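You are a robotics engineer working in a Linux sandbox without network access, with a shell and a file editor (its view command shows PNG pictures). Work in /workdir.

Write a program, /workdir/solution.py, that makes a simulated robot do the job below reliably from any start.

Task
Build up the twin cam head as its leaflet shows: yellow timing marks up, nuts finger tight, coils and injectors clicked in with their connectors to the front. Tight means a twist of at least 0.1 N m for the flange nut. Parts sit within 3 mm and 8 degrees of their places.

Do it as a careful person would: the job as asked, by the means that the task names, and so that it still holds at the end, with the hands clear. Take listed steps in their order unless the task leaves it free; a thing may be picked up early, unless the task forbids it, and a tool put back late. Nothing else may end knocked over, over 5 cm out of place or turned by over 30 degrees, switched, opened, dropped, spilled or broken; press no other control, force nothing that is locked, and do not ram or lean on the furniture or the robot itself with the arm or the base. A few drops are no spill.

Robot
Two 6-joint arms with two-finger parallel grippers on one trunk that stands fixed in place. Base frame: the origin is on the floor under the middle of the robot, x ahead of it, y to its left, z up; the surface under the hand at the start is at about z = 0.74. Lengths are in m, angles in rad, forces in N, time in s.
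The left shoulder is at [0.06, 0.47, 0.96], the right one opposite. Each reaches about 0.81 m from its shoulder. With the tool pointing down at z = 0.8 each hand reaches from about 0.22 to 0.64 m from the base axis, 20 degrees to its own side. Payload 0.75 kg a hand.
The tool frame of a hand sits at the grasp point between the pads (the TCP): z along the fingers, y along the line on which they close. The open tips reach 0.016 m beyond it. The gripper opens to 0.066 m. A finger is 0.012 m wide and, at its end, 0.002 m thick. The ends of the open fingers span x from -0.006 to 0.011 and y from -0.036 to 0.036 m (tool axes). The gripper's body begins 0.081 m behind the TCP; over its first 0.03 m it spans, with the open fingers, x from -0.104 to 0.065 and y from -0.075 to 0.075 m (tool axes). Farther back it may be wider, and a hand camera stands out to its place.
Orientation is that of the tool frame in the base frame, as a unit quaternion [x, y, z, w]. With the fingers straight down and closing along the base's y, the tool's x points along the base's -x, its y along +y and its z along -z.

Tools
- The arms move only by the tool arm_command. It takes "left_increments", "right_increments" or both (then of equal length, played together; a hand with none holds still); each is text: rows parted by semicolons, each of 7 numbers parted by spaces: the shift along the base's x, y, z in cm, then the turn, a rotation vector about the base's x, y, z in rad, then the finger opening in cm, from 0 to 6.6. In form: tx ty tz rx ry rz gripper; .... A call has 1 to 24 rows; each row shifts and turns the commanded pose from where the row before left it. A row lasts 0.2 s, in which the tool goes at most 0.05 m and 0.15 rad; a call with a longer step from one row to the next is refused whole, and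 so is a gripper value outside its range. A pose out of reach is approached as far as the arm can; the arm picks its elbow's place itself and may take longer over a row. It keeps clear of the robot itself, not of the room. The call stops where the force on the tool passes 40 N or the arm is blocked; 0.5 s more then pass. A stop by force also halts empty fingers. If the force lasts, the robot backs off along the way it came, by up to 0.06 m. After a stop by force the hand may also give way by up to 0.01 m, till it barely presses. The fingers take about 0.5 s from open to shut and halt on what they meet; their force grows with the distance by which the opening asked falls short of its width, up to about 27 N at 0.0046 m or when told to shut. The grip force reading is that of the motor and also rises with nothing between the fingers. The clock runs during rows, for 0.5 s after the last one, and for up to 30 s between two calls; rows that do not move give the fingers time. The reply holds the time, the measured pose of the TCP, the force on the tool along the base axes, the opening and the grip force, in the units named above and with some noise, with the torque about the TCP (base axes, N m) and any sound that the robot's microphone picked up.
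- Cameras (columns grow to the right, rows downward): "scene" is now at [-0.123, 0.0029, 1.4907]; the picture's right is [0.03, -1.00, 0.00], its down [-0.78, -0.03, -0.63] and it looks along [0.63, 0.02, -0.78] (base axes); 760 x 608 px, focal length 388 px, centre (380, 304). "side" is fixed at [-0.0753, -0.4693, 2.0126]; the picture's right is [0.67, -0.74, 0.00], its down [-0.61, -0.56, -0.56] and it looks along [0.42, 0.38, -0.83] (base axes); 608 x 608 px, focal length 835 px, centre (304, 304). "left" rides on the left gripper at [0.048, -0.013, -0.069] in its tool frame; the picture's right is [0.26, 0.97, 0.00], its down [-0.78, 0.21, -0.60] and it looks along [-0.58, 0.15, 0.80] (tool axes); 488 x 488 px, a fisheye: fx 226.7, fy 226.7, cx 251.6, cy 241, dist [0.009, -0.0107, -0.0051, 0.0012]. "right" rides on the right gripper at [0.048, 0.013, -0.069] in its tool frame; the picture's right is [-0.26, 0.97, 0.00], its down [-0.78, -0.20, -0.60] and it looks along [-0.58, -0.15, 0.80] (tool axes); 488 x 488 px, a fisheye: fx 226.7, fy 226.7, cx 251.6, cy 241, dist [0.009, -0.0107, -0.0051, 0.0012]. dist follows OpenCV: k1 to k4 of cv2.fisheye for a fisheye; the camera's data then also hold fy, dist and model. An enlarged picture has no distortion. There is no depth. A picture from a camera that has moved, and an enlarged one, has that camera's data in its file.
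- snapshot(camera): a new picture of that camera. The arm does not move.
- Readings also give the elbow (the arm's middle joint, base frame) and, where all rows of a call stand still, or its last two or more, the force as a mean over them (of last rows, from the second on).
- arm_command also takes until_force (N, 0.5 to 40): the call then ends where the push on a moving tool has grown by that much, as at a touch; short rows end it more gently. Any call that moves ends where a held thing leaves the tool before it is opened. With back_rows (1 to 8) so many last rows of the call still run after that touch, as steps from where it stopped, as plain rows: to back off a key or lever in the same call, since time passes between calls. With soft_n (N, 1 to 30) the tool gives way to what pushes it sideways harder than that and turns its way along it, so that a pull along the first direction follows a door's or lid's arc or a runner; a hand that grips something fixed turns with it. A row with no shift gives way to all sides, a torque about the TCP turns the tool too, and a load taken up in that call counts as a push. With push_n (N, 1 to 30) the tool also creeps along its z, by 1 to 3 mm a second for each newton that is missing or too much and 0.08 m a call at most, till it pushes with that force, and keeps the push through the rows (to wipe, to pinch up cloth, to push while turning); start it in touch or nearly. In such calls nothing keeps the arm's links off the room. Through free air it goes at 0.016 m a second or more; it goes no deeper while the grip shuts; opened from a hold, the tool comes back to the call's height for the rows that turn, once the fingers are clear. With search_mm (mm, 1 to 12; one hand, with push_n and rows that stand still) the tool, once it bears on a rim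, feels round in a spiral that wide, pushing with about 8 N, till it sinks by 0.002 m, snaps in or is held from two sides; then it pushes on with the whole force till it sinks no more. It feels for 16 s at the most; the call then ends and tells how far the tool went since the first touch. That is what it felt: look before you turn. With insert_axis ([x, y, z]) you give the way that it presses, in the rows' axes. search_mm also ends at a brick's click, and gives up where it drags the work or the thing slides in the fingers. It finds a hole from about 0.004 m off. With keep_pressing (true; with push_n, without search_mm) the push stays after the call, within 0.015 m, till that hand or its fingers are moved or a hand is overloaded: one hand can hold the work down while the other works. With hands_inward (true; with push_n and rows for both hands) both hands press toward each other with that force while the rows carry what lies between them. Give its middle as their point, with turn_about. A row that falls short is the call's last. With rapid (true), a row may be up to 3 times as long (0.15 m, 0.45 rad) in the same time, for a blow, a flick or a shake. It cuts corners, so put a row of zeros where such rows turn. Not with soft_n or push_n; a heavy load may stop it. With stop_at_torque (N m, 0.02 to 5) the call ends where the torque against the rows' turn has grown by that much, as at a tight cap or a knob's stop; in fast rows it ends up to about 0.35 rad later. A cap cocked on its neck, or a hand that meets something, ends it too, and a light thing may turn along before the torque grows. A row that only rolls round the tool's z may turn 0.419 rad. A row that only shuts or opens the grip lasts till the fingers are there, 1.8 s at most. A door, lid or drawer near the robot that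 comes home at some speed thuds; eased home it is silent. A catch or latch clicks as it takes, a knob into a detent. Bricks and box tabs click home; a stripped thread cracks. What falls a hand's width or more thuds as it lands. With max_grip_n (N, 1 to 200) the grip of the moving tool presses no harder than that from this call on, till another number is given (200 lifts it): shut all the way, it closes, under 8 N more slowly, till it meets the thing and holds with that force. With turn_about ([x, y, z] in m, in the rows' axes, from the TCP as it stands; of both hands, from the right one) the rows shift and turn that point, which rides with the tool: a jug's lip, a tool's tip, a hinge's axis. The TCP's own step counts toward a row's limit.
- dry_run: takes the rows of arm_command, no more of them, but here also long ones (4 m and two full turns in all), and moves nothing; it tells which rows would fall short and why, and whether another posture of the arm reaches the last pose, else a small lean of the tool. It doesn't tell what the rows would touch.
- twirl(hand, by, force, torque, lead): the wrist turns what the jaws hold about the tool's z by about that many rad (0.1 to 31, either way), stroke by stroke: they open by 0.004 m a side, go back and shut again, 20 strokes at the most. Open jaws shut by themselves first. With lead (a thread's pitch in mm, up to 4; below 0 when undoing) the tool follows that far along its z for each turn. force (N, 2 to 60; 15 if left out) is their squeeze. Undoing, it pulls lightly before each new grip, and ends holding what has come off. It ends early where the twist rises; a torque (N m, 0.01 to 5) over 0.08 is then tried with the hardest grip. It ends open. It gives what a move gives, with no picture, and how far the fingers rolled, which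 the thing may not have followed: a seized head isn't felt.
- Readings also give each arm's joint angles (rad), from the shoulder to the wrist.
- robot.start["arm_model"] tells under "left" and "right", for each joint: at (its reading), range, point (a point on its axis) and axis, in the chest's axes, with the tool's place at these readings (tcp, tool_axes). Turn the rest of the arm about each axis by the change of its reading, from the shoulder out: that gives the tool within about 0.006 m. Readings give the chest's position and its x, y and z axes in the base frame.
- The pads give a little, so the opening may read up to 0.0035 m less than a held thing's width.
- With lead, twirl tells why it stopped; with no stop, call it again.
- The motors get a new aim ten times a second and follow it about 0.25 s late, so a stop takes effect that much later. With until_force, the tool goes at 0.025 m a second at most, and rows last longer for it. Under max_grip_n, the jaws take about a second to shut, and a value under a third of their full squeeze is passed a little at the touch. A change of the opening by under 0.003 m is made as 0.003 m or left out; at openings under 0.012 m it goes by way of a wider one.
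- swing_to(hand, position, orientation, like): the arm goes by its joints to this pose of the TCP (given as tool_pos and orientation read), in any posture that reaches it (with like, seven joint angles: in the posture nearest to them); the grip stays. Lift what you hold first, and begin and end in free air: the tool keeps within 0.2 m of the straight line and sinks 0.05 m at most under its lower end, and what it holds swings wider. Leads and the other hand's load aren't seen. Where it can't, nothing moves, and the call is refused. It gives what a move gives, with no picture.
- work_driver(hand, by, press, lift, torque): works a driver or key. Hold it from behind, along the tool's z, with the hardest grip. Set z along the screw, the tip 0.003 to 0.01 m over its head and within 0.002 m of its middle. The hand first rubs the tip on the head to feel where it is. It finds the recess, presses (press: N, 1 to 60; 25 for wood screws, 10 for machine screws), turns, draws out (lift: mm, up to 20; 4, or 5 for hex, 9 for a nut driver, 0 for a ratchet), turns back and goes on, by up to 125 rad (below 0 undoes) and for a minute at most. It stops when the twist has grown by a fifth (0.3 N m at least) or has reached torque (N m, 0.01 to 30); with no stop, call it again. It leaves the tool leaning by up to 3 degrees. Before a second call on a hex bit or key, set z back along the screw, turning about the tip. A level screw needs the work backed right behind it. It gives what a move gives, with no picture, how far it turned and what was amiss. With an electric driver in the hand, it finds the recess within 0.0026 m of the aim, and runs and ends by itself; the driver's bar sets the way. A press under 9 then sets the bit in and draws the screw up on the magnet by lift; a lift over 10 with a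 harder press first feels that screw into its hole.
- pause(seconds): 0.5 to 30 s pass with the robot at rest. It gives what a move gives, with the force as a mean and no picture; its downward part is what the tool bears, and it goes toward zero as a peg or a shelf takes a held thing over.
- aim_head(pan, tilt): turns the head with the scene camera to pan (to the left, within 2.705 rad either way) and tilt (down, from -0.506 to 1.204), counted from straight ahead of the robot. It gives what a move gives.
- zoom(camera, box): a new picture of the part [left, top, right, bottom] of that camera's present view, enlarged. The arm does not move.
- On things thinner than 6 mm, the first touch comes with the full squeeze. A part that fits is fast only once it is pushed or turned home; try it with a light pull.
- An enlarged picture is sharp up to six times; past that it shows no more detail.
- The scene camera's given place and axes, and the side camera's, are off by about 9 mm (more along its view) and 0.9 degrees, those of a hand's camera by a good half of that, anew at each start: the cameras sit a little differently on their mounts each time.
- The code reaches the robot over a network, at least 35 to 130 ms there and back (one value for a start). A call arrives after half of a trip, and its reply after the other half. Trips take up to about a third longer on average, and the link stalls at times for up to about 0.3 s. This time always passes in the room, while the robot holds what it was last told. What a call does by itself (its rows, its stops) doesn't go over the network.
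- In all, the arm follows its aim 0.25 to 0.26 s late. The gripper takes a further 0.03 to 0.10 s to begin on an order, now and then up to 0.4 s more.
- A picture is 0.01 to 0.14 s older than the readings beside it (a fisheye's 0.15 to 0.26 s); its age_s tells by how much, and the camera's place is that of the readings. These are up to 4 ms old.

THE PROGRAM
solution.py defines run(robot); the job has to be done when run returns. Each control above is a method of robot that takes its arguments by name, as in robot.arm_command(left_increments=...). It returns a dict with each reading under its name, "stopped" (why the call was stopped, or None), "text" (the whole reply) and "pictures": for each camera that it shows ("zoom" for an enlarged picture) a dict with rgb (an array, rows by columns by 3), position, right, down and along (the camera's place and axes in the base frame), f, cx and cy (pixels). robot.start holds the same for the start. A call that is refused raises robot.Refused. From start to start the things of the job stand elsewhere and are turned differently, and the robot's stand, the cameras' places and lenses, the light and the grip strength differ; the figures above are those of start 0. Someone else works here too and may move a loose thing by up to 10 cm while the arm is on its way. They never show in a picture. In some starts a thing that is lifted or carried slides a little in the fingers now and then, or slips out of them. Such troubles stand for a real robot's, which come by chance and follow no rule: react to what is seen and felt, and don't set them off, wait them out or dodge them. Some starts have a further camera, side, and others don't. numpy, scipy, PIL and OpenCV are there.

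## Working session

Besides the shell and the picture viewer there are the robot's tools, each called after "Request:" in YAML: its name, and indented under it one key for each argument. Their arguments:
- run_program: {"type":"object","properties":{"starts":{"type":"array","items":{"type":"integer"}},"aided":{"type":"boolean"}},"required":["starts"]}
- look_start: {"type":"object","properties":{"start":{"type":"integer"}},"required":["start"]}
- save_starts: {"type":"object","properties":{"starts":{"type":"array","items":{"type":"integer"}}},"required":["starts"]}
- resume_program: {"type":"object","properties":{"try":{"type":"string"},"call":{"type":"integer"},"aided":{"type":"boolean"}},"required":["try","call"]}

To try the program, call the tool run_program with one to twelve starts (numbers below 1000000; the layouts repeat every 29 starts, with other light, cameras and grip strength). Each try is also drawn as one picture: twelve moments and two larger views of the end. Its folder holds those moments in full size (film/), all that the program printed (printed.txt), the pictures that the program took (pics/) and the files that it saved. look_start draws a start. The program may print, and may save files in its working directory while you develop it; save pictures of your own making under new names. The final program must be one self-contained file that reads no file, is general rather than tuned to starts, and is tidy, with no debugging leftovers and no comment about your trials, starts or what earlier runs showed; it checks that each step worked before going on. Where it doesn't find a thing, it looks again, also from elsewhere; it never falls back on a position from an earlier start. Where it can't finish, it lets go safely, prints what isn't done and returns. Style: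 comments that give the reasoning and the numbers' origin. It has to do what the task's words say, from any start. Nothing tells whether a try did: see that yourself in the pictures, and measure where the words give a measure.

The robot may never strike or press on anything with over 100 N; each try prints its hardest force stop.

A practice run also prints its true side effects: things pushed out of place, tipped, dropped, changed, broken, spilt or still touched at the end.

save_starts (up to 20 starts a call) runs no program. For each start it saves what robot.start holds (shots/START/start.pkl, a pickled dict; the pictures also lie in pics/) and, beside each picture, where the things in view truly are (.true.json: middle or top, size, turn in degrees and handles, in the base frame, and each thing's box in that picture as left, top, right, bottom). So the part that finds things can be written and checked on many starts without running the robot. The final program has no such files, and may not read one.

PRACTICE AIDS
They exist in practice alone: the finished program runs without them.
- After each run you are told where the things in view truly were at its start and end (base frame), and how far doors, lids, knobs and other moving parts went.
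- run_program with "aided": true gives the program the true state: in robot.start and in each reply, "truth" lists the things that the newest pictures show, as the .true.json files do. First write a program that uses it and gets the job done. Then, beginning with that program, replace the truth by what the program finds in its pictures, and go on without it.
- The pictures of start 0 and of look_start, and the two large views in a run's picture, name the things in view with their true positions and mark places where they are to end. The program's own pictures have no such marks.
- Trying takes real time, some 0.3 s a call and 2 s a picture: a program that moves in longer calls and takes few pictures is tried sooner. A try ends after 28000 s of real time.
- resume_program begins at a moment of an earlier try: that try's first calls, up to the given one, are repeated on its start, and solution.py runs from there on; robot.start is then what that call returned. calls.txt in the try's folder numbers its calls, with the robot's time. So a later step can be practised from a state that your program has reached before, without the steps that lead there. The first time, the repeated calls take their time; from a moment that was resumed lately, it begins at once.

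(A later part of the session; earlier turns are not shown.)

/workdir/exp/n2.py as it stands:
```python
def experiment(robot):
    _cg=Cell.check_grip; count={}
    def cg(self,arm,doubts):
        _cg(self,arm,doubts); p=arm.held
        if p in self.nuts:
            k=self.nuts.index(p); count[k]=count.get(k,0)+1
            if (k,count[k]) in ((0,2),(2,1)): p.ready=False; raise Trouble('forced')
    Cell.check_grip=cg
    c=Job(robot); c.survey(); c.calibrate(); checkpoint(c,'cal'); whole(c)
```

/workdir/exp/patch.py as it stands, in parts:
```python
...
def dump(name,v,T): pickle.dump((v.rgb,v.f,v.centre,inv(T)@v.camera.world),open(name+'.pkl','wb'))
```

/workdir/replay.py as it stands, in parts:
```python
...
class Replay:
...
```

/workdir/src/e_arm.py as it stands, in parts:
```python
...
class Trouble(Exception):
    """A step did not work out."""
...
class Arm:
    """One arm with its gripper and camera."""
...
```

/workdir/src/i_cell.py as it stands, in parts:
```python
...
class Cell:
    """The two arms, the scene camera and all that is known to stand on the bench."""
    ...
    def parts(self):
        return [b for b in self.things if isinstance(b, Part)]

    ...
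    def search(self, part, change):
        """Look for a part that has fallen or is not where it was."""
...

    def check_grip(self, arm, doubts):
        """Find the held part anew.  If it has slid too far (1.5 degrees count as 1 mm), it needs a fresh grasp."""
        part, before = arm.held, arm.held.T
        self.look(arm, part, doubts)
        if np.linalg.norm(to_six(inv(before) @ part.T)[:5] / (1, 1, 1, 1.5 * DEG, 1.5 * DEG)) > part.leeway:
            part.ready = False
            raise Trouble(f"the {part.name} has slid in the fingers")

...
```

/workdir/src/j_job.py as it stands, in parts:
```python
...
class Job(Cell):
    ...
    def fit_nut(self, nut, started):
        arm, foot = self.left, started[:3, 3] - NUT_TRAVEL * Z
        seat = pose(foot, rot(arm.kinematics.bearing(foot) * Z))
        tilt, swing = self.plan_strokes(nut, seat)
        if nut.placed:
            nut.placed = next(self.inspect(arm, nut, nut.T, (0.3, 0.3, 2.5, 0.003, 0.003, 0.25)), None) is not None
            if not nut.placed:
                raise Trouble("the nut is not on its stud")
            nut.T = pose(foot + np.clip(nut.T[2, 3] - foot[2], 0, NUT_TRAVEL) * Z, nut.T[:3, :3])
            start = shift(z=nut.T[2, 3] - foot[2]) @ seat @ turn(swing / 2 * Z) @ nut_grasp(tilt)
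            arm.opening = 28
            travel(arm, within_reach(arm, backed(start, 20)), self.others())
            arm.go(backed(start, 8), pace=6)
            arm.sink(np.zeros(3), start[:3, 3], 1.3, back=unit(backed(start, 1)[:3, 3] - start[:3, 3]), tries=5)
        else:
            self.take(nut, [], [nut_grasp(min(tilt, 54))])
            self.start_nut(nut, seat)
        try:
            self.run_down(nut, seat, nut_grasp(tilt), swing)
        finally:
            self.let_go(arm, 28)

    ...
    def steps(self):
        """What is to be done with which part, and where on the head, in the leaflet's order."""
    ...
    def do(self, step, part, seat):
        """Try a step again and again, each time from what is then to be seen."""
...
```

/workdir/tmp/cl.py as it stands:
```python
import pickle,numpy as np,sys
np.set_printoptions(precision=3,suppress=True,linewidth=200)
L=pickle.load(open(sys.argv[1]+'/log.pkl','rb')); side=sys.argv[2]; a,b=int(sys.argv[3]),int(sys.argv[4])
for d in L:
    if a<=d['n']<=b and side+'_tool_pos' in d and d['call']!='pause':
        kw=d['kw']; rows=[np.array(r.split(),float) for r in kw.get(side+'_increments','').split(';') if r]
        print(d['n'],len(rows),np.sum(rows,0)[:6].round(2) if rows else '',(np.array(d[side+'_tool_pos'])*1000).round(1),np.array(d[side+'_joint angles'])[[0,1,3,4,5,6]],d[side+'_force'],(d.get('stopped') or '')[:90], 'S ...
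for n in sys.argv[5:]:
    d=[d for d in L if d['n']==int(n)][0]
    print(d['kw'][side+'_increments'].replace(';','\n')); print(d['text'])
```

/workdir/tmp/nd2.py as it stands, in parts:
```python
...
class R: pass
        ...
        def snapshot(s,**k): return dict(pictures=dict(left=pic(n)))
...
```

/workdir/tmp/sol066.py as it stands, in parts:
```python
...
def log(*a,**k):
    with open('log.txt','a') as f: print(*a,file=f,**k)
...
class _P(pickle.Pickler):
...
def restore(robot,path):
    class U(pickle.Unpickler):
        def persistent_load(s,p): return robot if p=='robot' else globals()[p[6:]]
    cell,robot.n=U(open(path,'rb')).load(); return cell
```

```bash
cd /workdir && cat rp.py; echo ------; cat evlook.py | head -50; echo ------; cat mk.sh; cat sub.py; ls runs/078_start105/pics | head -5; ls runs/078_start105/pics | wc -l; sed -n 1,60p src/b_vision.py
```

```text
"""load(sol) -> namespace ; at(ns,run,ck) -> cell on a Replay"""
import sys,os,types,pickle,numpy as np
sys.path.insert(0,'/workdir')
from replay import Replay
def load(path,quiet=True):
    m=types.ModuleType('solution'); sys.modules['solution']=m
    exec(compile(open(path).read(),path,'exec'),m.__dict__)
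    os.makedirs('/workdir/tmp/w',exist_ok=True); os.chdir('/workdir/tmp/w')
    m.log=(lambda *a,**k:None) if quiet else print
    m.show=lambda *a:None; m.show_change=lambda *a:None; m.note=lambda **k:None
    return m
def at(m,run,ck):
    r=Replay(run); r.strict=False
    return m.restore(r,f'/workdir/runs/{run}/ck_{ck}.pkl')
class Refused(Exception): pass
sys.modules['__main__'].Refused=Refused
------
import sys,glob,os,time,pickle
import solution as S
from solution import *
from replay import Replay
os.chdir('/tmp/rp'); S.log=lambda *a,**k:None
if not os.environ.get('SHOW'): S.show=lambda *a:None
RS={}; tot=[]
for f in sorted(sum([glob.glob('/workdir/cases/'+p) for p in sys.argv[1:]],[])):
    name=os.path.basename(f)[:-4]; run='_'.join(name.split('_')[:2])
    if run not in RS: RS={run:Replay(run)}
    R=RS[run]; c,arm,part,doubts=restore(R,f); n=R.n; before=part.world; t=time.time()
    q=c.look(arm,part,doubts); t=time.time()-t
    W=shift(595,125,740)@inv(c.head.T); key={'nut':'flange nut'}.get(part.name,part.name)
    tr=[x for x in R.L[n+2].get('truth',[]) if key in x['name']]; err=''
    if tr:
        at=apply(W,part.centre); x=min(tr,key=lambda x:np.linalg.norm(np.array(x['centre'])*1000-at)); e=at-np.array(x['centre'])*1000
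        err='err %s'%e.round(1)+(' yaw %.0f'%wrap(yaw_of(W@part.world)/DEG-x['yaw']-30,60) if part.name=='nut' else '')
    print(name[9:].ljust(34),'-> %.2f'%q,six(difference(part.world,before)).round(1),err,'%.1fs'%t)
------
#!/bin/bash
# mk.sh exp/eN.py : sources up to y_, the experiment and the logging wrapper
cd /workdir; cat src/[a-y]_*.py "$@" logwrap.py > solution.py; python3 -m py_compile solution.py
def sub(f,a,b):
    s=open(f).read(); assert s.count(a)==1,(f,a,s.count(a)); open(f,'w').write(s.replace(a,b))
def between(f,a,b,new):
    s=open(f).read(); i=s.index(a); j=s.index(b,i) if b else len(s); open(f,'w').write(s[:i]+new+s[j:])
000_left.json
000_left.png
000_right.json
000_right.png
000_scene.json
998


# ---------------------------------------------------------------- shapes and their fit to pictures

class Shape:
    """What a camera sees of a rigid thing: points on its sharp edges, points on the axes of
    its round faces (whose outline depends on the view) and convex solids that hide edges."""

    def __init__(self, spacing=3.0):
        self.spacing = spacing
        self.rows = []      # point, direction, length that it stands for, radius of a round face
        self.solids = []    # per solid: outward normals and offsets, middle, radius
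        self.corners = []   # of all the solids

    def line(self, a, b, radius=0.0):
        a, b = np.array(a, float), np.array(b, float)
        length = np.linalg.norm(b - a)
        n = max(2, int(round(length / self.spacing)))
        for s in (np.arange(n) + 0.5) / n:
            for r in ((radius, -radius) if radius else (0.0,)):
                self.rows.append(np.r_[a + s * (b - a), unit(b - a), length / n, r])

    def outline(self, corners, closed=True):
        corners = list(corners)
        for a, b in zip(corners, corners[1:] + corners[:closed]):
            self.line(a, b)

    def circle(self, middle, radius, axis=Z, arc=(0, 2 * np.pi)):
        u, v = plane_axes(axis)
        span = arc[1] - arc[0]
        n = max(int(span * 2.5), int(round(span * radius / self.spacing)), 2)
        for a in arc[0] + span * (np.arange(n) + 0.5) / n:
            self.rows.append(np.r_[middle + radius * (np.cos(a) * u + np.sin(a) * v),
                                   np.cos(a) * v - np.sin(a) * u, span * radius / n, 0])

    def solid(self, ring_a, ring_b):
        """The convex body between two rings of corners, a little shrunk so that it doesn't
        hide its own visible edges."""
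        a, b = np.array(ring_a, float), np.array(ring_b, float)
        corners = np.vstack([a, b])
        middle = corners.mean(0)
        self.corners.extend(corners)
        normals = unit(np.vstack([np.cross(np.roll(a, -1, 0) - a, b - a),
                                  np.cross(a[1] - a[0], a[2] - a[0]), np.cross(b[1] - b[0], b[2] - b[0])]))
        normals *= np.sign(np.sum(normals * (np.vstack([a, a[0], b[0]]) - middle), 1))[:, None]
        self.solids.append((normals, (corners @ normals.T).max(0) - 0.3, middle,
                            np.linalg.norm(corners - middle, axis=1).max()))

    def prism(self, ring, along, edges=True):
        ring = np.array(ring, float)
        self.solid(ring, ring + along)
        if edges:
            self.outline(ring)
            self.outline(ring + along)
            for p in ring:
                self.line(p, p + along)

    def box(self, xs, ys, zs, edges=True):
        self.prism(rectangle(xs, ys, zs[0]), Z * (zs[1] - zs[0]), edges)
```

```bash
cd /workdir && cat replay.py; cat > tmp/nutstat2.py <<'E'
import glob,re,sys
for f in sorted(sum([glob.glob('runs/%s_*/log.txt'%r) for r in sys.argv[1:]],[])):
    cur=None; print(f[5:-8])
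    for l in open(f):
        if 'SEATED? bridge' in l: print('     ',l.strip())
        if l.startswith('====='): cur='fit_nut [ 70. -95.' in l
        if cur and ('ENTER' in l or 'ON?' in l or 'poised' in l or 'slid' in l or 'go miss' in l): print('   ',re.sub(r'\s+',' ',l.strip()))
E
python3 tmp/nutstat2.py 078 | head -150
```

```text
"""Replays a try's recorded replies."""
import pickle,cv2,numpy as np,os
class Replay:
    def __init__(s,run,n=0):
        s.dir=f'/workdir/runs/{run}'; s.L={d['n']:d for d in pickle.load(open(s.dir+'/log.pkl','rb'))[1:]}; s.first=min(s.L)-1; s.n=n
        fs=sorted((f for f in os.listdir(s.dir+'/pics') if f.endswith('png') and not f.startswith('000_')),key=lambda f:int(f.split('_')[0])); ks=[n for n in sorted(s.L) if s.L[n]['pictures']]; s.F=dict(zip(ks[::-1],fs[::-1]))
        s.start={'truth':1}; s.Refused=Exception; s.strict=True
    def __getattr__(s,name):
        if name.startswith('_'): raise AttributeError(name)
        def call(**kw):
            s.n+=1; d=dict(s.L[s.n]); assert d['call']==name,(s.n,d['call'],name)
            if s.strict and name=='arm_command': assert all(len(d['kw'].get(k,''))//12==len(v)//12 for k,v in kw.items() if k.endswith('ments')),(s.n,kw,d['kw'])
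            d['pictures']={k:dict(p,rgb=cv2.imread(f'{s.dir}/pics/{s.F[s.n]}')[...,::-1].copy()) for k,p in d['pictures'].items()}
            return d
        return call
078_start105
      SEATED? bridge [ 0.33 -0.4   0.55  0.19 -0.16  0.28]
      SEATED? bridge [ 0.78 -0.34  0.66 -0.22  0.05 -0.21]
    go miss [-1.79 0.59 -6.13 0.15 0.11 -0. ]
    go miss [-1.52 -0.91 -1.8 -0.41 0.37 0.03]
    poised [0.61 0.06 2.2 ]
    ENTER False [ 0.12 0.37 1.77 -0.24 0.37 -0.37] call 767
    TROUBLE the nut has slid in the fingers
    go miss [ 0.49 -0.92 3.23 -0.3 -0.08 -0.1 ]
    poised [0.54 0.48 2.81]
078_start44
      SEATED? bridge [ 0.16 -0.49  0.34  0.43  0.02  0.11]
      SEATED? bridge [-0.32 -0.03  1.36 -0.41  0.67 -0.01]
    go miss [-1.72 -0.53 -4.96 -0.02 0.56 0.24]
    go miss [ 0.87 0.57 5.03 -0.11 -0.62 -0.11]
    go miss [-1.34 1.34 -2.39 0.16 0.42 0.1 ]
    poised [-0.34 0.11 2.11]
    ENTER False [-0.18 -0.21 1.72 0.1 0.67 0.12] call 1658
    go miss [-1.56 1.6 -4.33 0.18 0.54 0.26]
    go miss [-1.16 -0.53 -2.27 0.12 0.28 -0.41]
    poised [-0.39 -0.08 0.55]
    ENTER False [ 0.18 -0.09 -0.12 0.3 -0.25 -0.3 ] call 1738
    go miss [-2.59 -1.56 -1.57 -0.2 0.56 -0.31]
    go miss [-1.45 -2.4 1.65 -0.14 0.23 -0.63]
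    go miss [-0.48 1.09 -4.13 0.36 0.55 -0.39]
    poised [ 0.36 -0.5 2.45]
    ENTER False [ 0.78 -0.58 2.02 0.54 0.89 -0.23] call 1754
    go miss [-0.42 -0.8 0.75 -0.03 0.22 -0.16]
    poised [-0.53 0.48 -1.38]
    ENTER True [-1.08 0.9 -1.38 -0.3 0.47 -0.83] call 1769
    ON? [ 0.44 -0.25 0.18 -0.37 -0.39 -2.58]
078_start46
      SEATED? bridge [ 0.58  0.22 -0.03  0.51 -0.42 -0.23]
      SEATED? bridge [-0.84  0.15  0.76  0.05  0.17 -0.31]
    go miss [ 0.34 0.16 0.51 -0.05 -0.17 0.15]
    poised [-0.4 0.23 2.2 ]
    ENTER True [-0.2 0.32 -1.43 -0.09 -0.3 -0.03] call 552
    go miss [-0.27 -0.64 -0.42 0.19 0.25 -0.39]
    poised [-0.9 -0.56 1.97]
    ENTER False [ 0.36 -0.52 0.13 -0.89 -0.82 -0.48] call 634
    TROUBLE the nut has slid in the fingers
078_start48
      SEATED? bridge [-1.65 -0.38  1.29  0.35  0.52  0.21]
      SEATED? bridge [-0.74  0.19  1.01  0.08 -0.26  0.03]
    go miss [-0.17 -0.24 -0.06 -0.33 0.14 0.26]
    poised [0.52 0.25 2.67]
    ENTER True [ 0.17 0.25 -1.72 0.09 0.14 0.2 ] call 586
    go miss [ 0.01 0.73 -1.13 0.22 -0.1 -0.14]
    poised [-0.69 0.1 2.82]
    ENTER True [-0.37 0.59 -1.14 0.39 -0.21 0.12] call 656
    ON? [ 1.35 -0.53 0.03 0.24 1.21 1.63]
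078_start49
      SEATED? bridge [ 0.48 -0.05  0.38  0.24 -0.22 -0.19]
      SEATED? bridge [-0.42 -0.36 -0.22  0.27 -0.72 -0.19]
    go miss [-0.59 0.62 -2.07 -0.13 0.09 0.33]
    poised [-0.25 0.1 1.27]
    ENTER True [ 0.2 0.6 -1.64 -0.16 0.01 0.35] call 591
    go miss [ 1.24 0.23 0.36 -0.36 -0.21 -0.13]
    poised [0.27 0.23 1.56]
    ENTER True [-0.05 0.2 -1.28 -0.45 -0.44 -0.35] call 665
    ON? [ 0.29 0.26 0.37 -0.36 0.02 -0.37]
078_start50
      SEATED? bridge [ 0.05 -0.86  0.36 -0.06 -0.11 -0.22]
      SEATED? bridge [ 0.39 -0.16  0.66  0.42  0.07  0.25]
    go miss [ 0.14 0.03 0.24 -0.03 0.09 0.11]
    poised [0.38 0.3 2.56]
    ENTER True [ 5.67 21.02 -31.63 1.89 2.74 1.74] call 747
    go miss [ 1.47 -0.01 -0.42 0.08 -0.32 -0.23]
    poised [0.11 0.14 1.49]
    ENTER False [ 1.1 -0.56 2.28 -0.64 -0.99 -0.4 ] call 816
    go miss [ 0.88 -0.43 3.28 -0.06 -0.2 -0.05]
    poised [-0.29 0.54 2.3 ]
    ENTER True [-0.08 0.25 -1.87 -0.63 -0.97 0.01] call 828
    TROUBLE the nut has slid in the fingers
    go miss [-0.39 0.03 -1.07 -0.07 0.19 -0.33]
    poised [-0.31 -0.23 1.22]
    ENTER True [-0.31 0.8 -1.24 -0.44 -0.67 -0.5 ] call 905
    TROUBLE the nut has slid in the fingers
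    TROUBLE the nut has slid in the fingers
    go miss [ 1.72 -2.2 4.64 -0.09 -0.61 -0.38]
    go miss [ 0.95 -0.93 3. -0.18 -0.06 0.03]
    poised [-0.38 0.25 3. ]
    ENTER False [ 1.72 -1.16 5.06 -0.91 -1.02 0.18] call 1042
    go miss [ 0.91 0.21 -2.05 0.11 0.45 0.19]
    poised [-0.28 -1.03 6.78]
    ENTER False [-0.11 -1.15 6.78 0.23 0.22 0.39] call 1052
    go miss [-0.39 0.44 -3.33 0.19 0.66 0.07]
    go miss [ 0.79 1.31 -0.99 0.55 0.05 0.01]
    poised [0.01 0.66 2.82]
    ENTER True [ 0.19 0.53 -2.16 -0.37 -1. 0.18] call 1064
    ON? [ 0.43 -0.02 -0.19 1.62 1.76 0.65]
078_start53
      SEATED? bridge [-0.45 -0.48  0.05 -0.14 -0.59 -0.37]
      SEATED? bridge [ 0.85 -0.16 -0.61  0.71 -0.14 -0.09]
    go miss [-0.81 -1.79 -1.03 -0.09 0.01 -0.09]
    poised [-0.4 0.18 2.83]
    ENTER True [-0.93 0.77 -1.39 -0.48 -0.56 -0.18] call 664
    go miss [-1.07 -0.71 -0.33 0.26 0.27 0.02]
    poised [ 0.33 -0.36 2.12]
    ENTER True [ 0.3 -0.16 -1.75 0.23 0.14 -0.22] call 731
    ON? [ 0.76 -0.48 -0.06 -0.1 0.01 -0.15]
078_start55
      SEATED? bridge [-0.63 -0.15  0.32 -0.49 -0.24 -0.  ]
      SEATED? bridge [-0.22  0.04  0.53  0.26  0.03 -0.06]
    go miss [-2.15 -1.58 -1.53 -0.09 0.4 0.14]
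    poised [-0.25 -0.37 0.84]
    ENTER True [ 0.06 -0.07 -1.35 0.62 1.04 -0.04] call 1228
    go miss [ 0.93 1.02 0.98 -0.22 -0.01 -0.17]
    poised [0.12 0.63 2.96]
    ENTER True [-0.42 0.37 -1.14 -0.19 -0. 0.22] call 1297
    ON? [ 0.17 -0.15 0.45 -0.35 -0.07 0.49]
078_start83
      SEATED? bridge [ 0.23 -0.36  0.21 -0.41  0.03 -0.4 ]
      SEATED? bridge [ 0.2   0.18  0.23  0.24  0.07 -0.13]
    go miss [-0.74 0.58 -3.55 -0.12 0.61 0.35]
    go miss [-0.09 0.06 -1.62 -0.31 0.16 0.21]
    poised [-0.06 -0.02 1.79]
    ENTER True [ 0.72 -0.25 -1.79 -0.4 -0.25 0.04] call 680
    go miss [-0.21 -0.69 0.08 0.03 -0.13 0.19]
    poised [-0.43 0.5 2.48]
    ENTER True [ 0.55 -0.29 -1.56 -0.56 -0.81 0.44] call 760
    ON? [ 0.94 -0.46 0.06 -0.14 -0.79 0.75]
```

```bash
cd /workdir && python3 tmp/cl.py runs/078_start50 left 733 752 747; grep -n -B14 -A6 'call 747' runs/078_start50/log.txt | grep -v guess | cut -c1-200
```

```text
733 3 [-0.06  0.09 -0.47  0.    0.    0.  ] [346.7  -0.  758.3] [ 0.819  0.801  1.752  1.838  0.618 -2.463] [-2.4, 2.4, 3.4]  
734 3 [0. 0. 0. 0. 0. 0.] [346.6  -0.  758.2] [ 0.819  0.801  1.752  1.838  0.618 -2.463] [-1.9, 2.8, 3.7]  
735 8 [ 0.06 -0.08  3.58 -0.01 -0.01  0.  ] [346.4  -0.  782.3] [ 0.819  0.737  1.772  1.773  0.609 -2.382] [4.9, -4.1, -6.2]  
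736 22 [31.3   4.04 12.11 -0.02  0.01  0.97] [658.   33.4 908.5] [ 0.632  0.984  0.756 -0.014  0.459 -0.035] [-5.2, 4.1, 0.8]  
740 3 [-0.05  0.05 -0.35  0.    0.    0.  ] [658.5  33.4 908.3] [ 0.632  0.986  0.756 -0.019  0.454 -0.028] [-1.8, 1.7, 2.8]  
741 3 [-0.05 -0.1  -0.46  0.    0.    0.  ] [658.4  33.8 904.8] [ 0.632  0.99   0.763 -0.023  0.442 -0.023] [-0.1, 0.5, 2.5]  
742 3 [-0.01  0.01 -0.13  0.    0.    0.  ] [658.2  33.9 902.2] [ 0.632  0.99   0.771 -0.024  0.435 -0.021] [-1.5, 1.1, 1.8]  
743 3 [-0.02  0.   -0.21  0.    0.    0.  ] [658.4  33.9 900.6] [ 0.632  0.991  0.771 -0.024  0.429 -0.021] [0.3, 0.4, 1.9]  
744 5 [ 0.01  0.01 -0.48  0.    0.    0.  ] [657.9  33.7 897.4] [ 0.634  0.993  0.78  -0.024  0.419 -0.021] [-1.0, 1.7, 3.4]  
745 4 [ 0.17 -0.17  0.45  0.    0.    0.  ] [659.   32.9 897.4] [ 0.634  1.005  0.754 -0.024  0.44  -0.021] [-12.0, 9.0, 0.5]  
746 13 [-0.53  0.12 -1.66  0.02  0.03 -0.  ] [659.3  34.1 897.3] [ 0.632  1.004  0.756 -0.031  0.442 -0.016] [-2.2, 2.1, 8.0]  
747 13 [-0.07  0.19 -0.46  0.01  0.01  0.  ] [665.1  53.6 866.8] [ 0.606  1.03   0.778 -0.023  0.443 -0.024] [8.1, -3.3, 0.5]  
748 3 [ 1.44  1.71 -0.85  0.    0.    0.  ] [665.1  53.5 867. ] [ 0.597  1.03   0.78   0.052  0.443 -0.112] [4.3, -3.4, 1.2]  
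752 10 [-0.04 -0.11  4.65 -0.02 -0.03 -0.  ] [664.   54.4 885.2] [ 0.597  1.     0.777  0.047  0.48  -0.108] [1.3, 0.0, -4.2]  
0.13053 0.04710 0.43952 -0.00303 -0.00834 0.00244 0.00000
1.46145 2.23302 -0.56367 0.01603 -0.00049 0.02952 0.00000
0.75414 1.38800 -0.27224 0.00967 0.00613 0.01948 0.00000
-0.50433 -0.49928 -0.30490 0.00461 0.01079 -0.00821 0.00000
-1.50090 -2.06212 -0.15964 -0.00392 0.00979 -0.03010 0.00000
-2.12594 -2.92347 0.07713 -0.01685 0.00849 -0.03943 0.00000
-0.87383 -1.30904 0.27095 -0.01015 -0.00524 -0.01931 0.00000
0.55513 0.44789 0.30582 -0.00567 -0.01029 0.00838 0.00000
1.62763 1.97687 0.16087 0.00277 -0.00962 0.03085 0.00000
2.06810 2.98115 -0.07799 0.01782 -0.00864 0.03918 0.00000
-1.65994 -2.09211 -0.33139 -0.00472 0.01833 -0.02877 0.00000
0.00000 0.00000 0.00000 0.00000 0.00000 0.00000 0.00000
0.00000 0.00000 0.00000 0.00000 0.00000 0.00000 0.00000
t: 1287.4
left_tool_pos: [0.6651, 0.0536, 0.8668]
left_orientation: [0.286, 0.856, -0.115, 0.415]
left_force: [8.1, -3.3, 0.5]
left_mean force: [9.2, -3.99, 0.9]
left_ft_torque: [-0.01, 0.01, 0.03]
left_gripper_width: 0.0122
left_grip_force: 28.6
left_joint angles: [0.606, 1.03, 0.0, 0.778, -0.023, 0.443, -0.024]
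left_elbow: [0.2971, 0.3061, 1.0629]
right_tool_pos: [0.2785, -0.5673, 0.994]
right_orientation: [0.015, 1.0, 0.003, 0.008]
right_force: [-3.1, 1.7, -3.7]
right_mean force: [-3.96, 2.53, -3.05]
right_ft_torque: [0.0, -0.1, 0.07]
right_gripper_width: 0.0261
right_grip_force: 0.0
right_joint angles: [-0.429, -0.379, 0.0, 2.175, 0.014, 1.333, -0.405]
right_elbow: [0.0099, -0.4468, 1.2609]
left joints allow a turn about the tool's z of: [2.967, -2.967]
chest position: [0.0001, -0.0, 0.96]
chest axes: [[1.0, 0.0, 0.0], [0.0, 1.0, 0.0], [0.0, 0.0, 1.0]]
head pan, tilt: [0.0, 0.852]
591-  [v069]  look nut marks 0.57 part 0.66 0.63 [-0.11  0.04  0.09  0.01 -0.15 -0.05] hand [ 0.48  0.2  -0.29  0.    0.23  0.15]
592-  go miss [ 0.14  0.03  0.24 -0.03  0.09  0.11]
593-   poised [0.38 0.3  2.56]
594-   down [-0.18  0.12 -0.65] 3.4
595-   down [ 0.8  -0.62 -0.71] 0.5
596-   press [ 1.13  0.64 -0.83] 8.0
597-   press [  5.87  20.87 -31.63] 0.5
598:  ENTER True [  5.67  21.02 -31.63   1.89   2.74   1.74] call 747
599-   sighted left 0 0.69 found 233 surprise 11 [-0.4  -0.27 -0.97 -0.04 -0.19  0.45] 
```

```bash
cd /workdir && for s in 50 46 105; do echo == $s; grep -B11 'nut has slid' runs/078_start$s/log.txt | tr '\n' '~' | sed 's/~ *guess [0-9]//g' | tr '~' '\n' | cut -c1-170; done
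```

```text
== 50
   down [-0.24  0.37 -1.87] 6.0
  ENTER True [-0.08  0.25 -1.87 -0.63 -0.97  0.01] call 828
   sighted left 0 0.74 found 215 surprise 8 [ 0.04 -0.22 -0.64 -0.43 -0.19  0.37]  0.52 0.54 0.70 0.50 0.65 0.49 0.46
  [v079]  look nut marks 0.69 part 0.68 0.62 [ 0.75 -0.07 -0.57 -0.81  5.02 -0.52] hand [ 0.31  0.12 -0.15  0.15  0.02  0.32]
TROUBLE the nut has slid in the fingers 
--
   down [-0.11  0.65 -1.24] 3.4
  ENTER True [-0.31  0.8  -1.24 -0.44 -0.67 -0.5 ] call 905
   sighted left 0 0.70 found 205 surprise 7 [-0.17 -0.51 -0.49 -0.37 -0.37  0.28]  0.59 0.63 0.64 0.56 0.66 0.53 0.48
  [v088]  look nut marks 0.66 part 0.64 0.61 [ 1.71  0.05 -1.4  -0.53  5.11 -0.35] hand [ 0.39 -0.1  -0.35  0.32  0.06  0.32]
TROUBLE the nut has slid in the fingers 
--
  grip 12.2 [ 0.21 -0.08  0.09  0.05 -0.16  0.3 ] 29.2
  lifted [ 0.99 -0.64 25.41  0.16 -0.18  0.39] [ 3.1 -3.3 -5.4] t 1668.7 call 974
   sighted left 0 0.65 found 174 surprise 2 [-0.07 -0.02  0.41 -0.14  0.22 -0.02]  0.43 0.53 0.63 0.58 0.50 0.53 0.58
  [v096]  look nut marks 0.63 part 0.59 0.61 [-0.26  0.06 -0.33 -0.44  4.29  0.79] hand [ 0.24 -0.02 -0.26  0.28  0.07  0.29]
TROUBLE the nut has slid in the fingers 
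== 46
   guess 1 0.76
  [v061]  look nut marks 0.75 part 0.75 0.68 [ 0.46  0.18 -0.2   0.14  1.5   0.35] hand [-0.09  0.01  0.1   0.01 -0.04 -0.03]
  go miss [-0.27 -0.64 -0.42  0.19  0.25 -0.39]
   poised [-0.9  -0.56  1.97]
   down [1.27 0.36 0.13] 2.7
   down [ 0.57 -0.66  0.13] 0.9
  ENTER False [ 0.36 -0.52  0.13 -0.89 -0.82 -0.48] call 634
   sighted left 0 0.70 found 189 surprise 4 [ 0.29  0.19  0.69 -0.12 -0.03  0.11]  0.64 0.71
  [v062]  look nut marks 0.69 part 0.65 0.67 [ 0.85 -0.38 -3.16 -0.11  0.27  0.07] hand [ 0.11 -0.11 -0.11  0.03  0.07 -0.05]
TROUBLE the nut has slid in the fingers 
== 105
   down [0.32 0.22 1.77] 0.5
  ENTER False [ 0.12  0.37  1.77 -0.24  0.37 -0.37] call 767
   sighted left 0 0.73 found 181 surprise 46 [-0.81  2.62  1.46 -0.13  0.01 -0.01]  0.44 0.53 0.63 0.37 0.60 0.39 0.51
  [v070]  look nut marks 0.71 part 0.60 0.65 [-0.42  0.06  0.18  1.38 -4.13 -0.89] hand [ 0.25  0.04  0.05 -0.01  0.13 -0.01]
TROUBLE the nut has slid in the fingers 
```

```bash
cd /workdir && cat > tmp/slides.py <<'E'
import glob,re,sys,numpy as np
for f in sorted(sum([glob.glob('runs/%s_*/log.txt'%r) for r in sys.argv[1:]],[])):
    held=False;first=False
    for l in open(f):
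        if 'lifted' in l: held=True; touched=False
        if l.startswith('=====') or 'SEATED' in l or 'seam' in l or 'stroke' in l: held=False
        if 'poised' in l or 'lower' in l: touched=True
        m=re.search(r'\[(v\d+)\]  look (\w+) marks \S+ part (\S+) \S+ \[(.*?)\]',l)
        if m and held:
            d=np.array(m[4].split(),float)
            if np.linalg.norm(d[:3])>2.6 or np.abs(d[3:5]).max()>4: print(f[5:-8],m[1],m[2],m[3],d,'touched'*touched)
E
python3 tmp/slides.py 066 067 068 076 077 078 | awk '$3!="camshaft"' | head -80
```

```text
066_start101 v024 tappet 0.68 [ 1.68  0.23 -3.99 -0.62  0.01  0.  ] touched
066_start116 v012 tappet 0.68 [ 1.88  0.37 -2.92 -0.18  0.19  0.  ] touched
066_start117 v039 bridge 0.81 [-0.53 -1.81 -0.86 -4.32 -1.65  0.35] 
066_start117 v046 bridge 0.92 [ 0.56 -2.4  -1.3  -6.14 -0.96  0.62] 
066_start118 v126 coil 0.65 [-0.42 -0.27 -5.96 -0.04 -1.26  1.  ] 
066_start119 v041 bridge 0.89 [-0.86 -1.95 -1.01 -4.54 -1.29  0.24] 
066_start119 v048 bridge 0.92 [-0.32 -1.89 -0.99 -4.11 -1.04  0.24] 
066_start90 v109 nut 0.73 [ 0.64 -0.13  3.94 -0.09  0.29  0.25] 
066_start93 v012 tappet 0.74 [ 1.83  0.44 -2.92  0.04  0.19  0.  ] touched
067_start117 v040 bridge 0.80 [-0.55 -1.82 -0.84 -4.16 -1.48  0.32] 
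067_start117 v052 bridge 0.88 [ 0.41 -2.35 -1.05 -5.94 -0.94  0.62] 
067_start121 v043 bridge 0.93 [-0.44 -1.93 -0.67 -4.3  -0.91  0.08] 
067_start121 v049 bridge 0.93 [-0.51 -1.92 -0.4  -4.36 -1.32  0.28] 
067_start122 v088 nut 0.77 [-2.54 -0.38  1.57  0.11  0.68  0.52] touched
067_start123 v145 coil 0.72 [-0.21  0.16 -3.57  0.29 -1.72  0.09] 
067_start126 v143 coil 0.70 [ 0.02 -0.28 -2.85  0.25 -1.63  1.5 ] 
067_start127 v144 injector 0.52 [-0.41  0.11 -2.58 -0.73 -1.27  0.71] 
067_start127 v152 coil 0.79 [-1.   -0.19 -4.37  0.21 -0.02  0.99] 
068_start128 v173 injector 0.79 [-2.63  0.7  -4.21 -3.39 -4.47  4.98] 
068_start129 v072 nut 0.58 [ 1.17  0.26 -2.36 -0.57 -0.73  2.04] touched
068_start145 v134 coil 0.64 [ 2.51  0.37 -1.48 -0.27 -0.85 -1.57] 
068_start146 v102 nut 0.71 [-3.32 -0.39  1.63  0.14  0.71  0.71] touched
068_start146 v144 coil 0.63 [ 3.64  0.93 -0.9   0.21 -0.7  -0.78] 
068_start148 v075 nut 0.46 [ 2.92 -1.85  2.55 -0.87 -0.3  -2.71] touched
068_start148 v076 nut 0.52 [ 2.36  1.18 -1.56  0.77  0.42  1.81] touched
068_start150 v024 tappet 0.34 [-0.9   0.01 -3.12 -0.18  6.44 -0.  ] 
076_start16 v007 tappet 0.70 [ 0.52  1.65  0.12  4.26 -2.16 -0.  ] 
076_start24 v011 tappet 0.73 [-0.55  0.04 -2.93 -0.29  1.53  0.  ] 
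076_start24 v141 coil 0.64 [-0.89 -0.08 -3.94 -0.06  0.37 -0.08] 
076_start27 v041 bridge 0.92 [-0.22 -1.87 -1.02 -4.61 -1.27  0.38] 
076_start51 v039 bridge 0.69 [-0.45 -1.97 -1.27 -4.61 -1.23  0.23] 
076_start51 v046 bridge 0.87 [-0.18 -1.93 -0.65 -4.34 -1.09  0.32] 
078_start105 v024 tappet 0.59 [ 1.54  0.27 -3.55 -0.41  0.45  0.  ] touched
078_start105 v070 nut 0.60 [-0.42  0.06  0.18  1.38 -4.13 -0.89] touched
078_start44 v228 injector 0.75 [-2.72 -0.12 -7.87 -0.34 -5.01 -0.25] 
078_start46 v062 nut 0.65 [ 0.85 -0.38 -3.16 -0.11  0.27  0.07] touched
078_start48 v039 bridge 0.80 [-0.45 -2.42 -1.39 -6.73 -1.69  0.46] 
078_start50 v079 nut 0.68 [ 0.75 -0.07 -0.57 -0.81  5.02 -0.52] touched
078_start50 v088 nut 0.64 [ 1.71  0.05 -1.4  -0.53  5.11 -0.35] touched
078_start50 v092 nut 0.58 [-0.49 -0.45 -4.54 -1.5  -4.76  4.12] 
078_start50 v096 nut 0.59 [-0.26  0.06 -0.33 -0.44  4.29  0.79] 
078_start53 v136 injector 0.80 [-0.32 -0.08 -2.65  0.04 -0.2   0.38] touched
078_start53 v143 coil 0.73 [ 0.45 -0.05 -3.48 -0.28 -0.79  0.63] 
```

```bash
cd /workdir && cat dumpcases.py; ls cases | wc -l; du -sh cases; nproc; cp solution.py old/dev_078.py; rm -rf old/src_078; cp -r src old/src_078; diff <(cat src/[a-y]_*.py exp/base.py exp/n2.py logwrap.py) solution.py && echo same
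```

```text
import sys,os,importlib.util,pickle
from replay import Replay
run,first,last=sys.argv[1],int(sys.argv[2]),int(sys.argv[3])
spec=importlib.util.spec_from_file_location('solution',f'/workdir/runs/{run}/solution.py'); S=importlib.util.module_from_spec(spec); sys.modules['solution']=S; spec.loader.exec_module(S)
os.makedirs('/tmp/rp',exist_ok=True); os.makedirs('/workdir/cases',exist_ok=True); os.chdir('/tmp/rp')
S.show=lambda *a:None; S.log=lambda *a,**k:None; S.note=lambda **k:None; S.Logged=Replay
R=Replay(run); c=S.restore(R,f'/workdir/runs/{run}/ck_{"s%02d"%(first-1) if first else "cal"}.pkl'); S.CELL[0]=c
old=S.Cell.look; import io
def look(self,arm,part,doubts):
    n=R.n; wide,self.scene.wide=self.scene.wide,None
    b=io.BytesIO(); S._P(b).dump(((self,arm,part,doubts),n)); self.scene.wide=wide
    q=old(self,arm,part,doubts)
    if q<0.62 or n%8==0:
        open(f'/workdir/cases/{run}_{n:04d}_{part.name}_{sys._getframe(1).f_code.co_name}_{q:.2f}.pkl','wb').write(b.getvalue())
    return q
S.Cell.look=look
S.checkpoint=lambda *a:None; S.film=lambda *a:None
try: S.whole(c,first,last)
except (AssertionError,KeyError) as e: print('end',str(e)[:200])
672
218M	cases
2
same
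```

```bash
cd /workdir && cat > tmp/dumpnut.py <<'E'
import sys,os,importlib.util,pickle,io
sys.path.insert(0,'/workdir')
from replay import Replay
run=sys.argv[1]
spec=importlib.util.spec_from_file_location('solution','/workdir/old/dev_078.py'); S=importlib.util.module_from_spec(spec); sys.modules['solution']=S; spec.loader.exec_module(S)
os.makedirs('/tmp/rp',exist_ok=True); os.makedirs('/workdir/cases2',exist_ok=True); os.chdir('/tmp/rp')
S.show=lambda *a:None; S.log=lambda *a,**k:None; S.note=lambda **k:None; S.Logged=Replay
class Refused(Exception): pass
R=Replay(run)
old=S.Cell.look
def look(self,arm,part,doubts):
    n=R.n; wide,self.scene.wide=self.scene.wide,None; bef=[p.before for p in self.parts()]
    for p in self.parts(): p.before=None
    b=io.BytesIO(); S._P(b).dump(((self,arm,part,doubts),n)); self.scene.wide=wide
    for p,v in zip(self.parts(),bef): p.before=v
    q=old(self,arm,part,doubts); who=sys._getframe(1).f_code.co_name
    if who=='check_grip': who=sys._getframe(3).f_code.co_name
    if who in('put_in','start_nut','run_down'): open(f'/workdir/cases2/{run}_{n:04d}_{self.nuts.index(part)}_{who}_{q:.2f}.pkl','wb').write(b.getvalue())
    return q
S.Cell.look=look
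_cg=S.Cell.check_grip; count={}
def cg(self,arm,doubts):
    _cg(self,arm,doubts); p=arm.held
    if p in self.nuts:
        k=self.nuts.index(p); count[k]=count.get(k,0)+1
        if (k,count[k]) in ((0,2),(2,1)): p.ready=False; raise S.Trouble('forced')
S.Cell.check_grip=cg
S.checkpoint=lambda *a:None; S.film=lambda *a:None
def ds(c,*a): c.robot.snapshot(camera='scene')
S.dump_site=ds
for k in map(int,sys.argv[2:]):
    c=S.restore(R,f'/workdir/runs/{run}/ck_s{k-1:02d}.pkl'); S.CELL[0]=c
    if run.endswith('105') and k==12:
        ol=S.Arm.lost
        def lost(s): raise KeyError('lost')
        S.Arm.lost=lost
    try: c.do(*c.steps()[k])
    except (AssertionError,KeyError) as e: print('end',str(e)[:200])
E
export OMP_NUM_THREADS=1 OPENBLAS_NUM_THREADS=1; (time python3 tmp/dumpnut.py 078_start50 12 13;  python3 tmp/dumpnut.py 078_start55 12 14) 2>&1 | tail -8 & (python3 tmp/dumpnut.py 078_start105 12 15; python3 tmp/dumpnut.py 078_start44 12 13) 2>&1 | tail; wait; ls cases2 | wc -l;  ls cases2 | grep -v run_down
```

```text
end (752, 'arm_command', 'snapshot')
end (1278, {'left_increments': '0.00000 0.00000 0.00000 0.00000 0.00000 0.00000 2.80000;0.00000 0.00000 0.00000 0.00000 0.00000 0.00000 2.80000;0.00000 0.00000 0.00000 0.00000 0.00000 0.00000 2.80000'}, {

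real	0m14.612s
user	0m13.875s
sys	0m0.311s
end (1233, 'arm_command', 'snapshot')
end (1604, 'arm_command', 'snapshot')
end (655, 'arm_command', 'snapshot')
end (1474, {'left_increments': '0.00000 0.00000 0.00000 0.00000 0.00000 0.00000 2.80000;0.00000 0.00000 0.00000 0.00000 0.00000 0.00000 2.80000;0.00000 0.00000 0.00000 0.00000 0.00000 0.00000 2.80000'}, {
end (1663, 'arm_command', 'snapshot')
end (1972, {'left_increments': '0.00000 0.00000 0.00000 0.00000 0.00000 0.00000 2.80000;0.00000 0.00000 0.00000 0.00000 0.00000 0.00000 2.80000;0.00000 0.00000 0.00000 0.00000 0.00000 0.00000 2.80000'}, {
17
078_start105_0644_0_put_in_0.58.pkl
078_start105_1449_3_put_in_0.73.pkl
078_start105_1458_3_start_nut_0.70.pkl
078_start44_1646_0_put_in_0.76.pkl
078_start44_1659_0_put_in_0.77.pkl
078_start44_1945_1_put_in_0.84.pkl
078_start44_1956_1_start_nut_0.82.pkl
078_start50_0736_0_put_in_0.66.pkl
078_start50_0748_0_start_nut_0.48.pkl
078_start50_1249_1_put_in_0.86.pkl
078_start50_1261_1_start_nut_0.81.pkl
078_start55_1213_0_put_in_0.71.pkl
078_start55_1229_0_start_nut_0.63.pkl
078_start55_1600_2_put_in_0.87.pkl
```

```bash
cd /workdir && sed -i 's/^R=Replay(run)$/R=Replay(run); R.start={}; R.strict=False; R.Refused=Refused/' tmp/dumpnut.py && rm cases2/*; export OMP_NUM_THREADS=1 OPENBLAS_NUM_THREADS=1; (time python3 tmp/dumpnut.py 078_start50 12 13;  python3 tmp/dumpnut.py 078_start55 12 14) 2>&1 | tail -8 & (python3 tmp/dumpnut.py 078_start105 12 15; python3 tmp/dumpnut.py 078_start44 12 13) 2>&1 | tail; wait; ls cases2 | wc -l;  ls cases2 | grep -v run_down
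```

```text
end 'lost'

real	1m44.438s
user	1m41.937s
sys	0m0.680s
109
078_start105_0644_0_put_in_0.58.pkl
078_start105_0655_0_put_in_0.61.pkl
078_start105_0752_0_put_in_0.64.pkl
078_start105_0768_0_put_in_0.60.pkl
078_start105_0846_0_put_in_0.63.pkl
078_start105_1449_3_put_in_0.73.pkl
078_start105_1458_3_start_nut_0.70.pkl
078_start44_1646_0_put_in_0.76.pkl
078_start44_1659_0_put_in_0.77.pkl
078_start44_1722_0_put_in_0.76.pkl
078_start44_1739_0_put_in_0.72.pkl
078_start44_1755_0_put_in_0.79.pkl
078_start44_1770_0_start_nut_0.76.pkl
078_start44_1945_1_put_in_0.84.pkl
078_start44_1956_1_start_nut_0.82.pkl
078_start50_0736_0_put_in_0.66.pkl
078_start50_0748_0_start_nut_0.48.pkl
078_start50_0805_0_put_in_0.59.pkl
078_start50_0817_0_put_in_0.55.pkl
078_start50_0829_0_start_nut_0.68.pkl
078_start50_0897_0_put_in_0.59.pkl
078_start50_0906_0_start_nut_0.64.pkl
078_start50_0976_0_put_in_0.59.pkl
078_start50_1033_0_put_in_0.59.pkl
078_start50_1043_0_put_in_0.51.pkl
078_start50_1053_0_put_in_0.57.pkl
078_start50_1065_0_start_nut_0.68.pkl
078_start50_1249_1_put_in_0.86.pkl
078_start50_1261_1_start_nut_0.81.pkl
078_start55_1213_0_put_in_0.71.pkl
078_start55_1229_0_start_nut_0.63.pkl
078_start55_1287_0_put_in_0.69.pkl
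078_start55_1298_0_start_nut_0.70.pkl
078_start55_1600_2_put_in_0.87.pkl
078_start55_1629_2_put_in_0.85.pkl
078_start55_1638_2_start_nut_0.81.pkl
```

```bash
cd /workdir && grep -n "class Body" -A32 src/b_vision.py; grep -n "def bridge_shape" -A22 src/c_shapes.py; grep -n "def head_shape" -A48 src/c_shapes.py;  grep -n "def nut_shape" -A16 src/c_shapes.py
```

```text
98:class Body:
99-    """A rigid thing, a hand or a camera, placed in its parent (or in the room)."""
100-
101-    def __init__(self, name, T, shape=None, parent=None):
102-        self.name, self.T, self.shape, self.parent = name, T, shape, parent
103-
104-    @property
105-    def world(self):
106-        return self.T if self.parent is None else self.parent.world @ self.T
107-
108-    def rides_on(self, other):
109-        return self is other or (self.parent is not None and self.parent.rides_on(other))
110-
111-    def attach(self, parent):
112-        world = self.world
113-        self.parent, self.T = parent, world if parent is None else inv(parent.world) @ world
114-
115-
116-class View:
117-    """One picture, with the body of the camera that took it (x right, y down, z ahead)."""
118-
119-    def __init__(self, picture, camera):
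120-        self.camera = camera
121-        self.rgb = np.asarray(picture["rgb"])
122-        self.f, self.centre = picture["f"], np.array([picture["cx"], picture["cy"]], float)
123-        self.dist = np.array(picture["dist"]) if picture.get("model") == "fisheye" else None
124-        self.size = np.array(self.rgb.shape[1::-1])
125-        self.fields = {}
126-
127-    @cached_property
128-    def smooth(self):
129-        return cv2.GaussianBlur(self.rgb.astype(np.float32), (0, 0), 0.7)
130-
118:def bridge_shape():
119-    """Origin in the middle of its underside, x along it."""
120-    s = Shape(4)
121-    s.box((-80, 80), (-9, 9), (0, BRIDGE_HEIGHT), edges=False)
122-    s.outline(rectangle((-80, 80), (-9, 9), BRIDGE_HEIGHT))
123-    for end in (-1, 1):
124-        for z in (0, BRIDGE_HEIGHT):
125-            s.circle((end * 70, 0, z), 4.3)
126-        for x in (33, 57, 80):
127-            s.line((end * x, -9, 0), (end * x, 9, 0))
128-        for y in (-9, 9):
129-            s.outline([(end * 45 + 12 * np.cos(a), y, 12 * np.sin(a)) for a in np.linspace(0, np.pi, 6)], closed=False)
130-            s.line((end * 80, y, 0), (end * 80, y, BRIDGE_HEIGHT))
131-            s.line((end * 57, y, 0), (end * 80, y, 0))
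132-            s.line((0, y, 0), (end * 33, y, 0))
133-    return s.done()
134-
135-
136-def nut_shape():
137-    """Origin under the flange; two of its flats face along y."""
138-    s = Shape(1.8)
139-    ring, rise = polygon(1.7 * Z, NUT_FLATS / np.sqrt(3), 6), 11 * Z
140-    s.prism(ring, rise, edges=False)
23:def head_shape():
24-    s = Shape(4)
25-    s.slab((-95, 95), (-144.6, 144.6), (0, 7), 9)
26-    s.slab((-84.8, 84.8), (-107.8, 107.8), (7, DECK), 9)
27-    for x, y in BORES:
28-        s.circle((x, y, DECK), 15)
29-    for x, y in STUDS:
30-        s.rod((x, y, SADDLE), (x, y, STUD_TIP - 1), 4, rims=(False, False))
31-        s.circle((x, y, STUD_TIP), 3.1)
32-        s.circle((np.sign(x) * 84, np.sign(y) * 134, 11.7), 4.9)        # the plate's bolts
33-    for x, y in WELLS:
34-        s.rod((x, y, DECK), (x, y, WELL_TOP), 13.9, rims=(False, True))
35-        s.circle((x, y, WELL_TOP), 10.8)
36-    for x, y in PORTS:
37-        s.slab((-112.8, -80), (y - 21.9, y + 21.9), (24, BOSS_TOP), 7)
38-        s.circle((x, y, BOSS_TOP), 7.2)
39-        s.circle((-115.5, y, 35.2), 9, X)
40-    for side in (-1, 1):
41-        s.outline(rectangle((side * LABEL_X - 8, side * LABEL_X + 8), (-38, 38), DECK))
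42-        ys = sorted((side * 86, side * 104))        # a bearing wall with its two saddles
43-        s.box((-80, 80), ys, (DECK, 98), edges=False)
44-        for xs in ((-80, -57.6), (-32.4, 32.4), (57.6, 80)):
45-            s.box(xs, ys, (98, SADDLE), edges=False)
46-            s.outline(rectangle(xs, ys, SADDLE))
47-        for y in ys:
48-            s.line((-80, y, DECK), (-80, y, SADDLE))
49-    ys = (-118, -111)                               # the red plate, slotted for the camshafts' tails
50-    s.box((-66, 66), ys, (60, 99), edges=False)
51-    for xs in ((-66, -51.3), (-38.6, 38.6), (51.3, 66)):
52-        s.box(xs, ys, (99, 114.2), edges=False)
53-        s.outline(rectangle(xs, ys, 114.2))
54-    s.outline([(-66, -118, 114), (-66, -118, 60), (66, -118, 60), (66, -118, 114)], closed=False)
55-    s.outline([(-66, -111, 114), (-66, -111, 60), (-66, -118, 60)], closed=False)
56-    return s.done()
57-
58-
59-def tray_shape():
60-    s = Shape(5)
61-    s.slab((-52, 52), (-106, 106), (0, 6.4), 5)
62-    return s.done()
63-
64-
65-def stand_shape():
66-    """The stand of the coils and injectors."""
67-    s = Shape(5)
68-    s.slab((-22, 22), (-106, 106), (0, 19.2), 5)
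69-    return s.done()
70-
71-
136:def nut_shape():
137-    """Origin under the flange; two of its flats face along y."""
138-    s = Shape(1.8)
139-    ring, rise = polygon(1.7 * Z, NUT_FLATS / np.sqrt(3), 6), 11 * Z
140-    s.prism(ring, rise, edges=False)
141-    for corner in ring:
142-        s.line(corner, corner + rise)
143-    s.outline(polygon(12.9 * Z, 12 / np.sqrt(3), 6))       # the top, inside its chamfer
144-    for z in (0, NUT_HEIGHT):
145-        s.circle(z * Z, 4.75)
146-    s.rod(0.2 * Z, 1.35 * Z, 8.6, sides=False)
147-    return s.done()
148-
149-
150-def injector_shape():
151-    """Origin in the middle of its top; the connector points along -x."""
152-    s = Shape(2)
```

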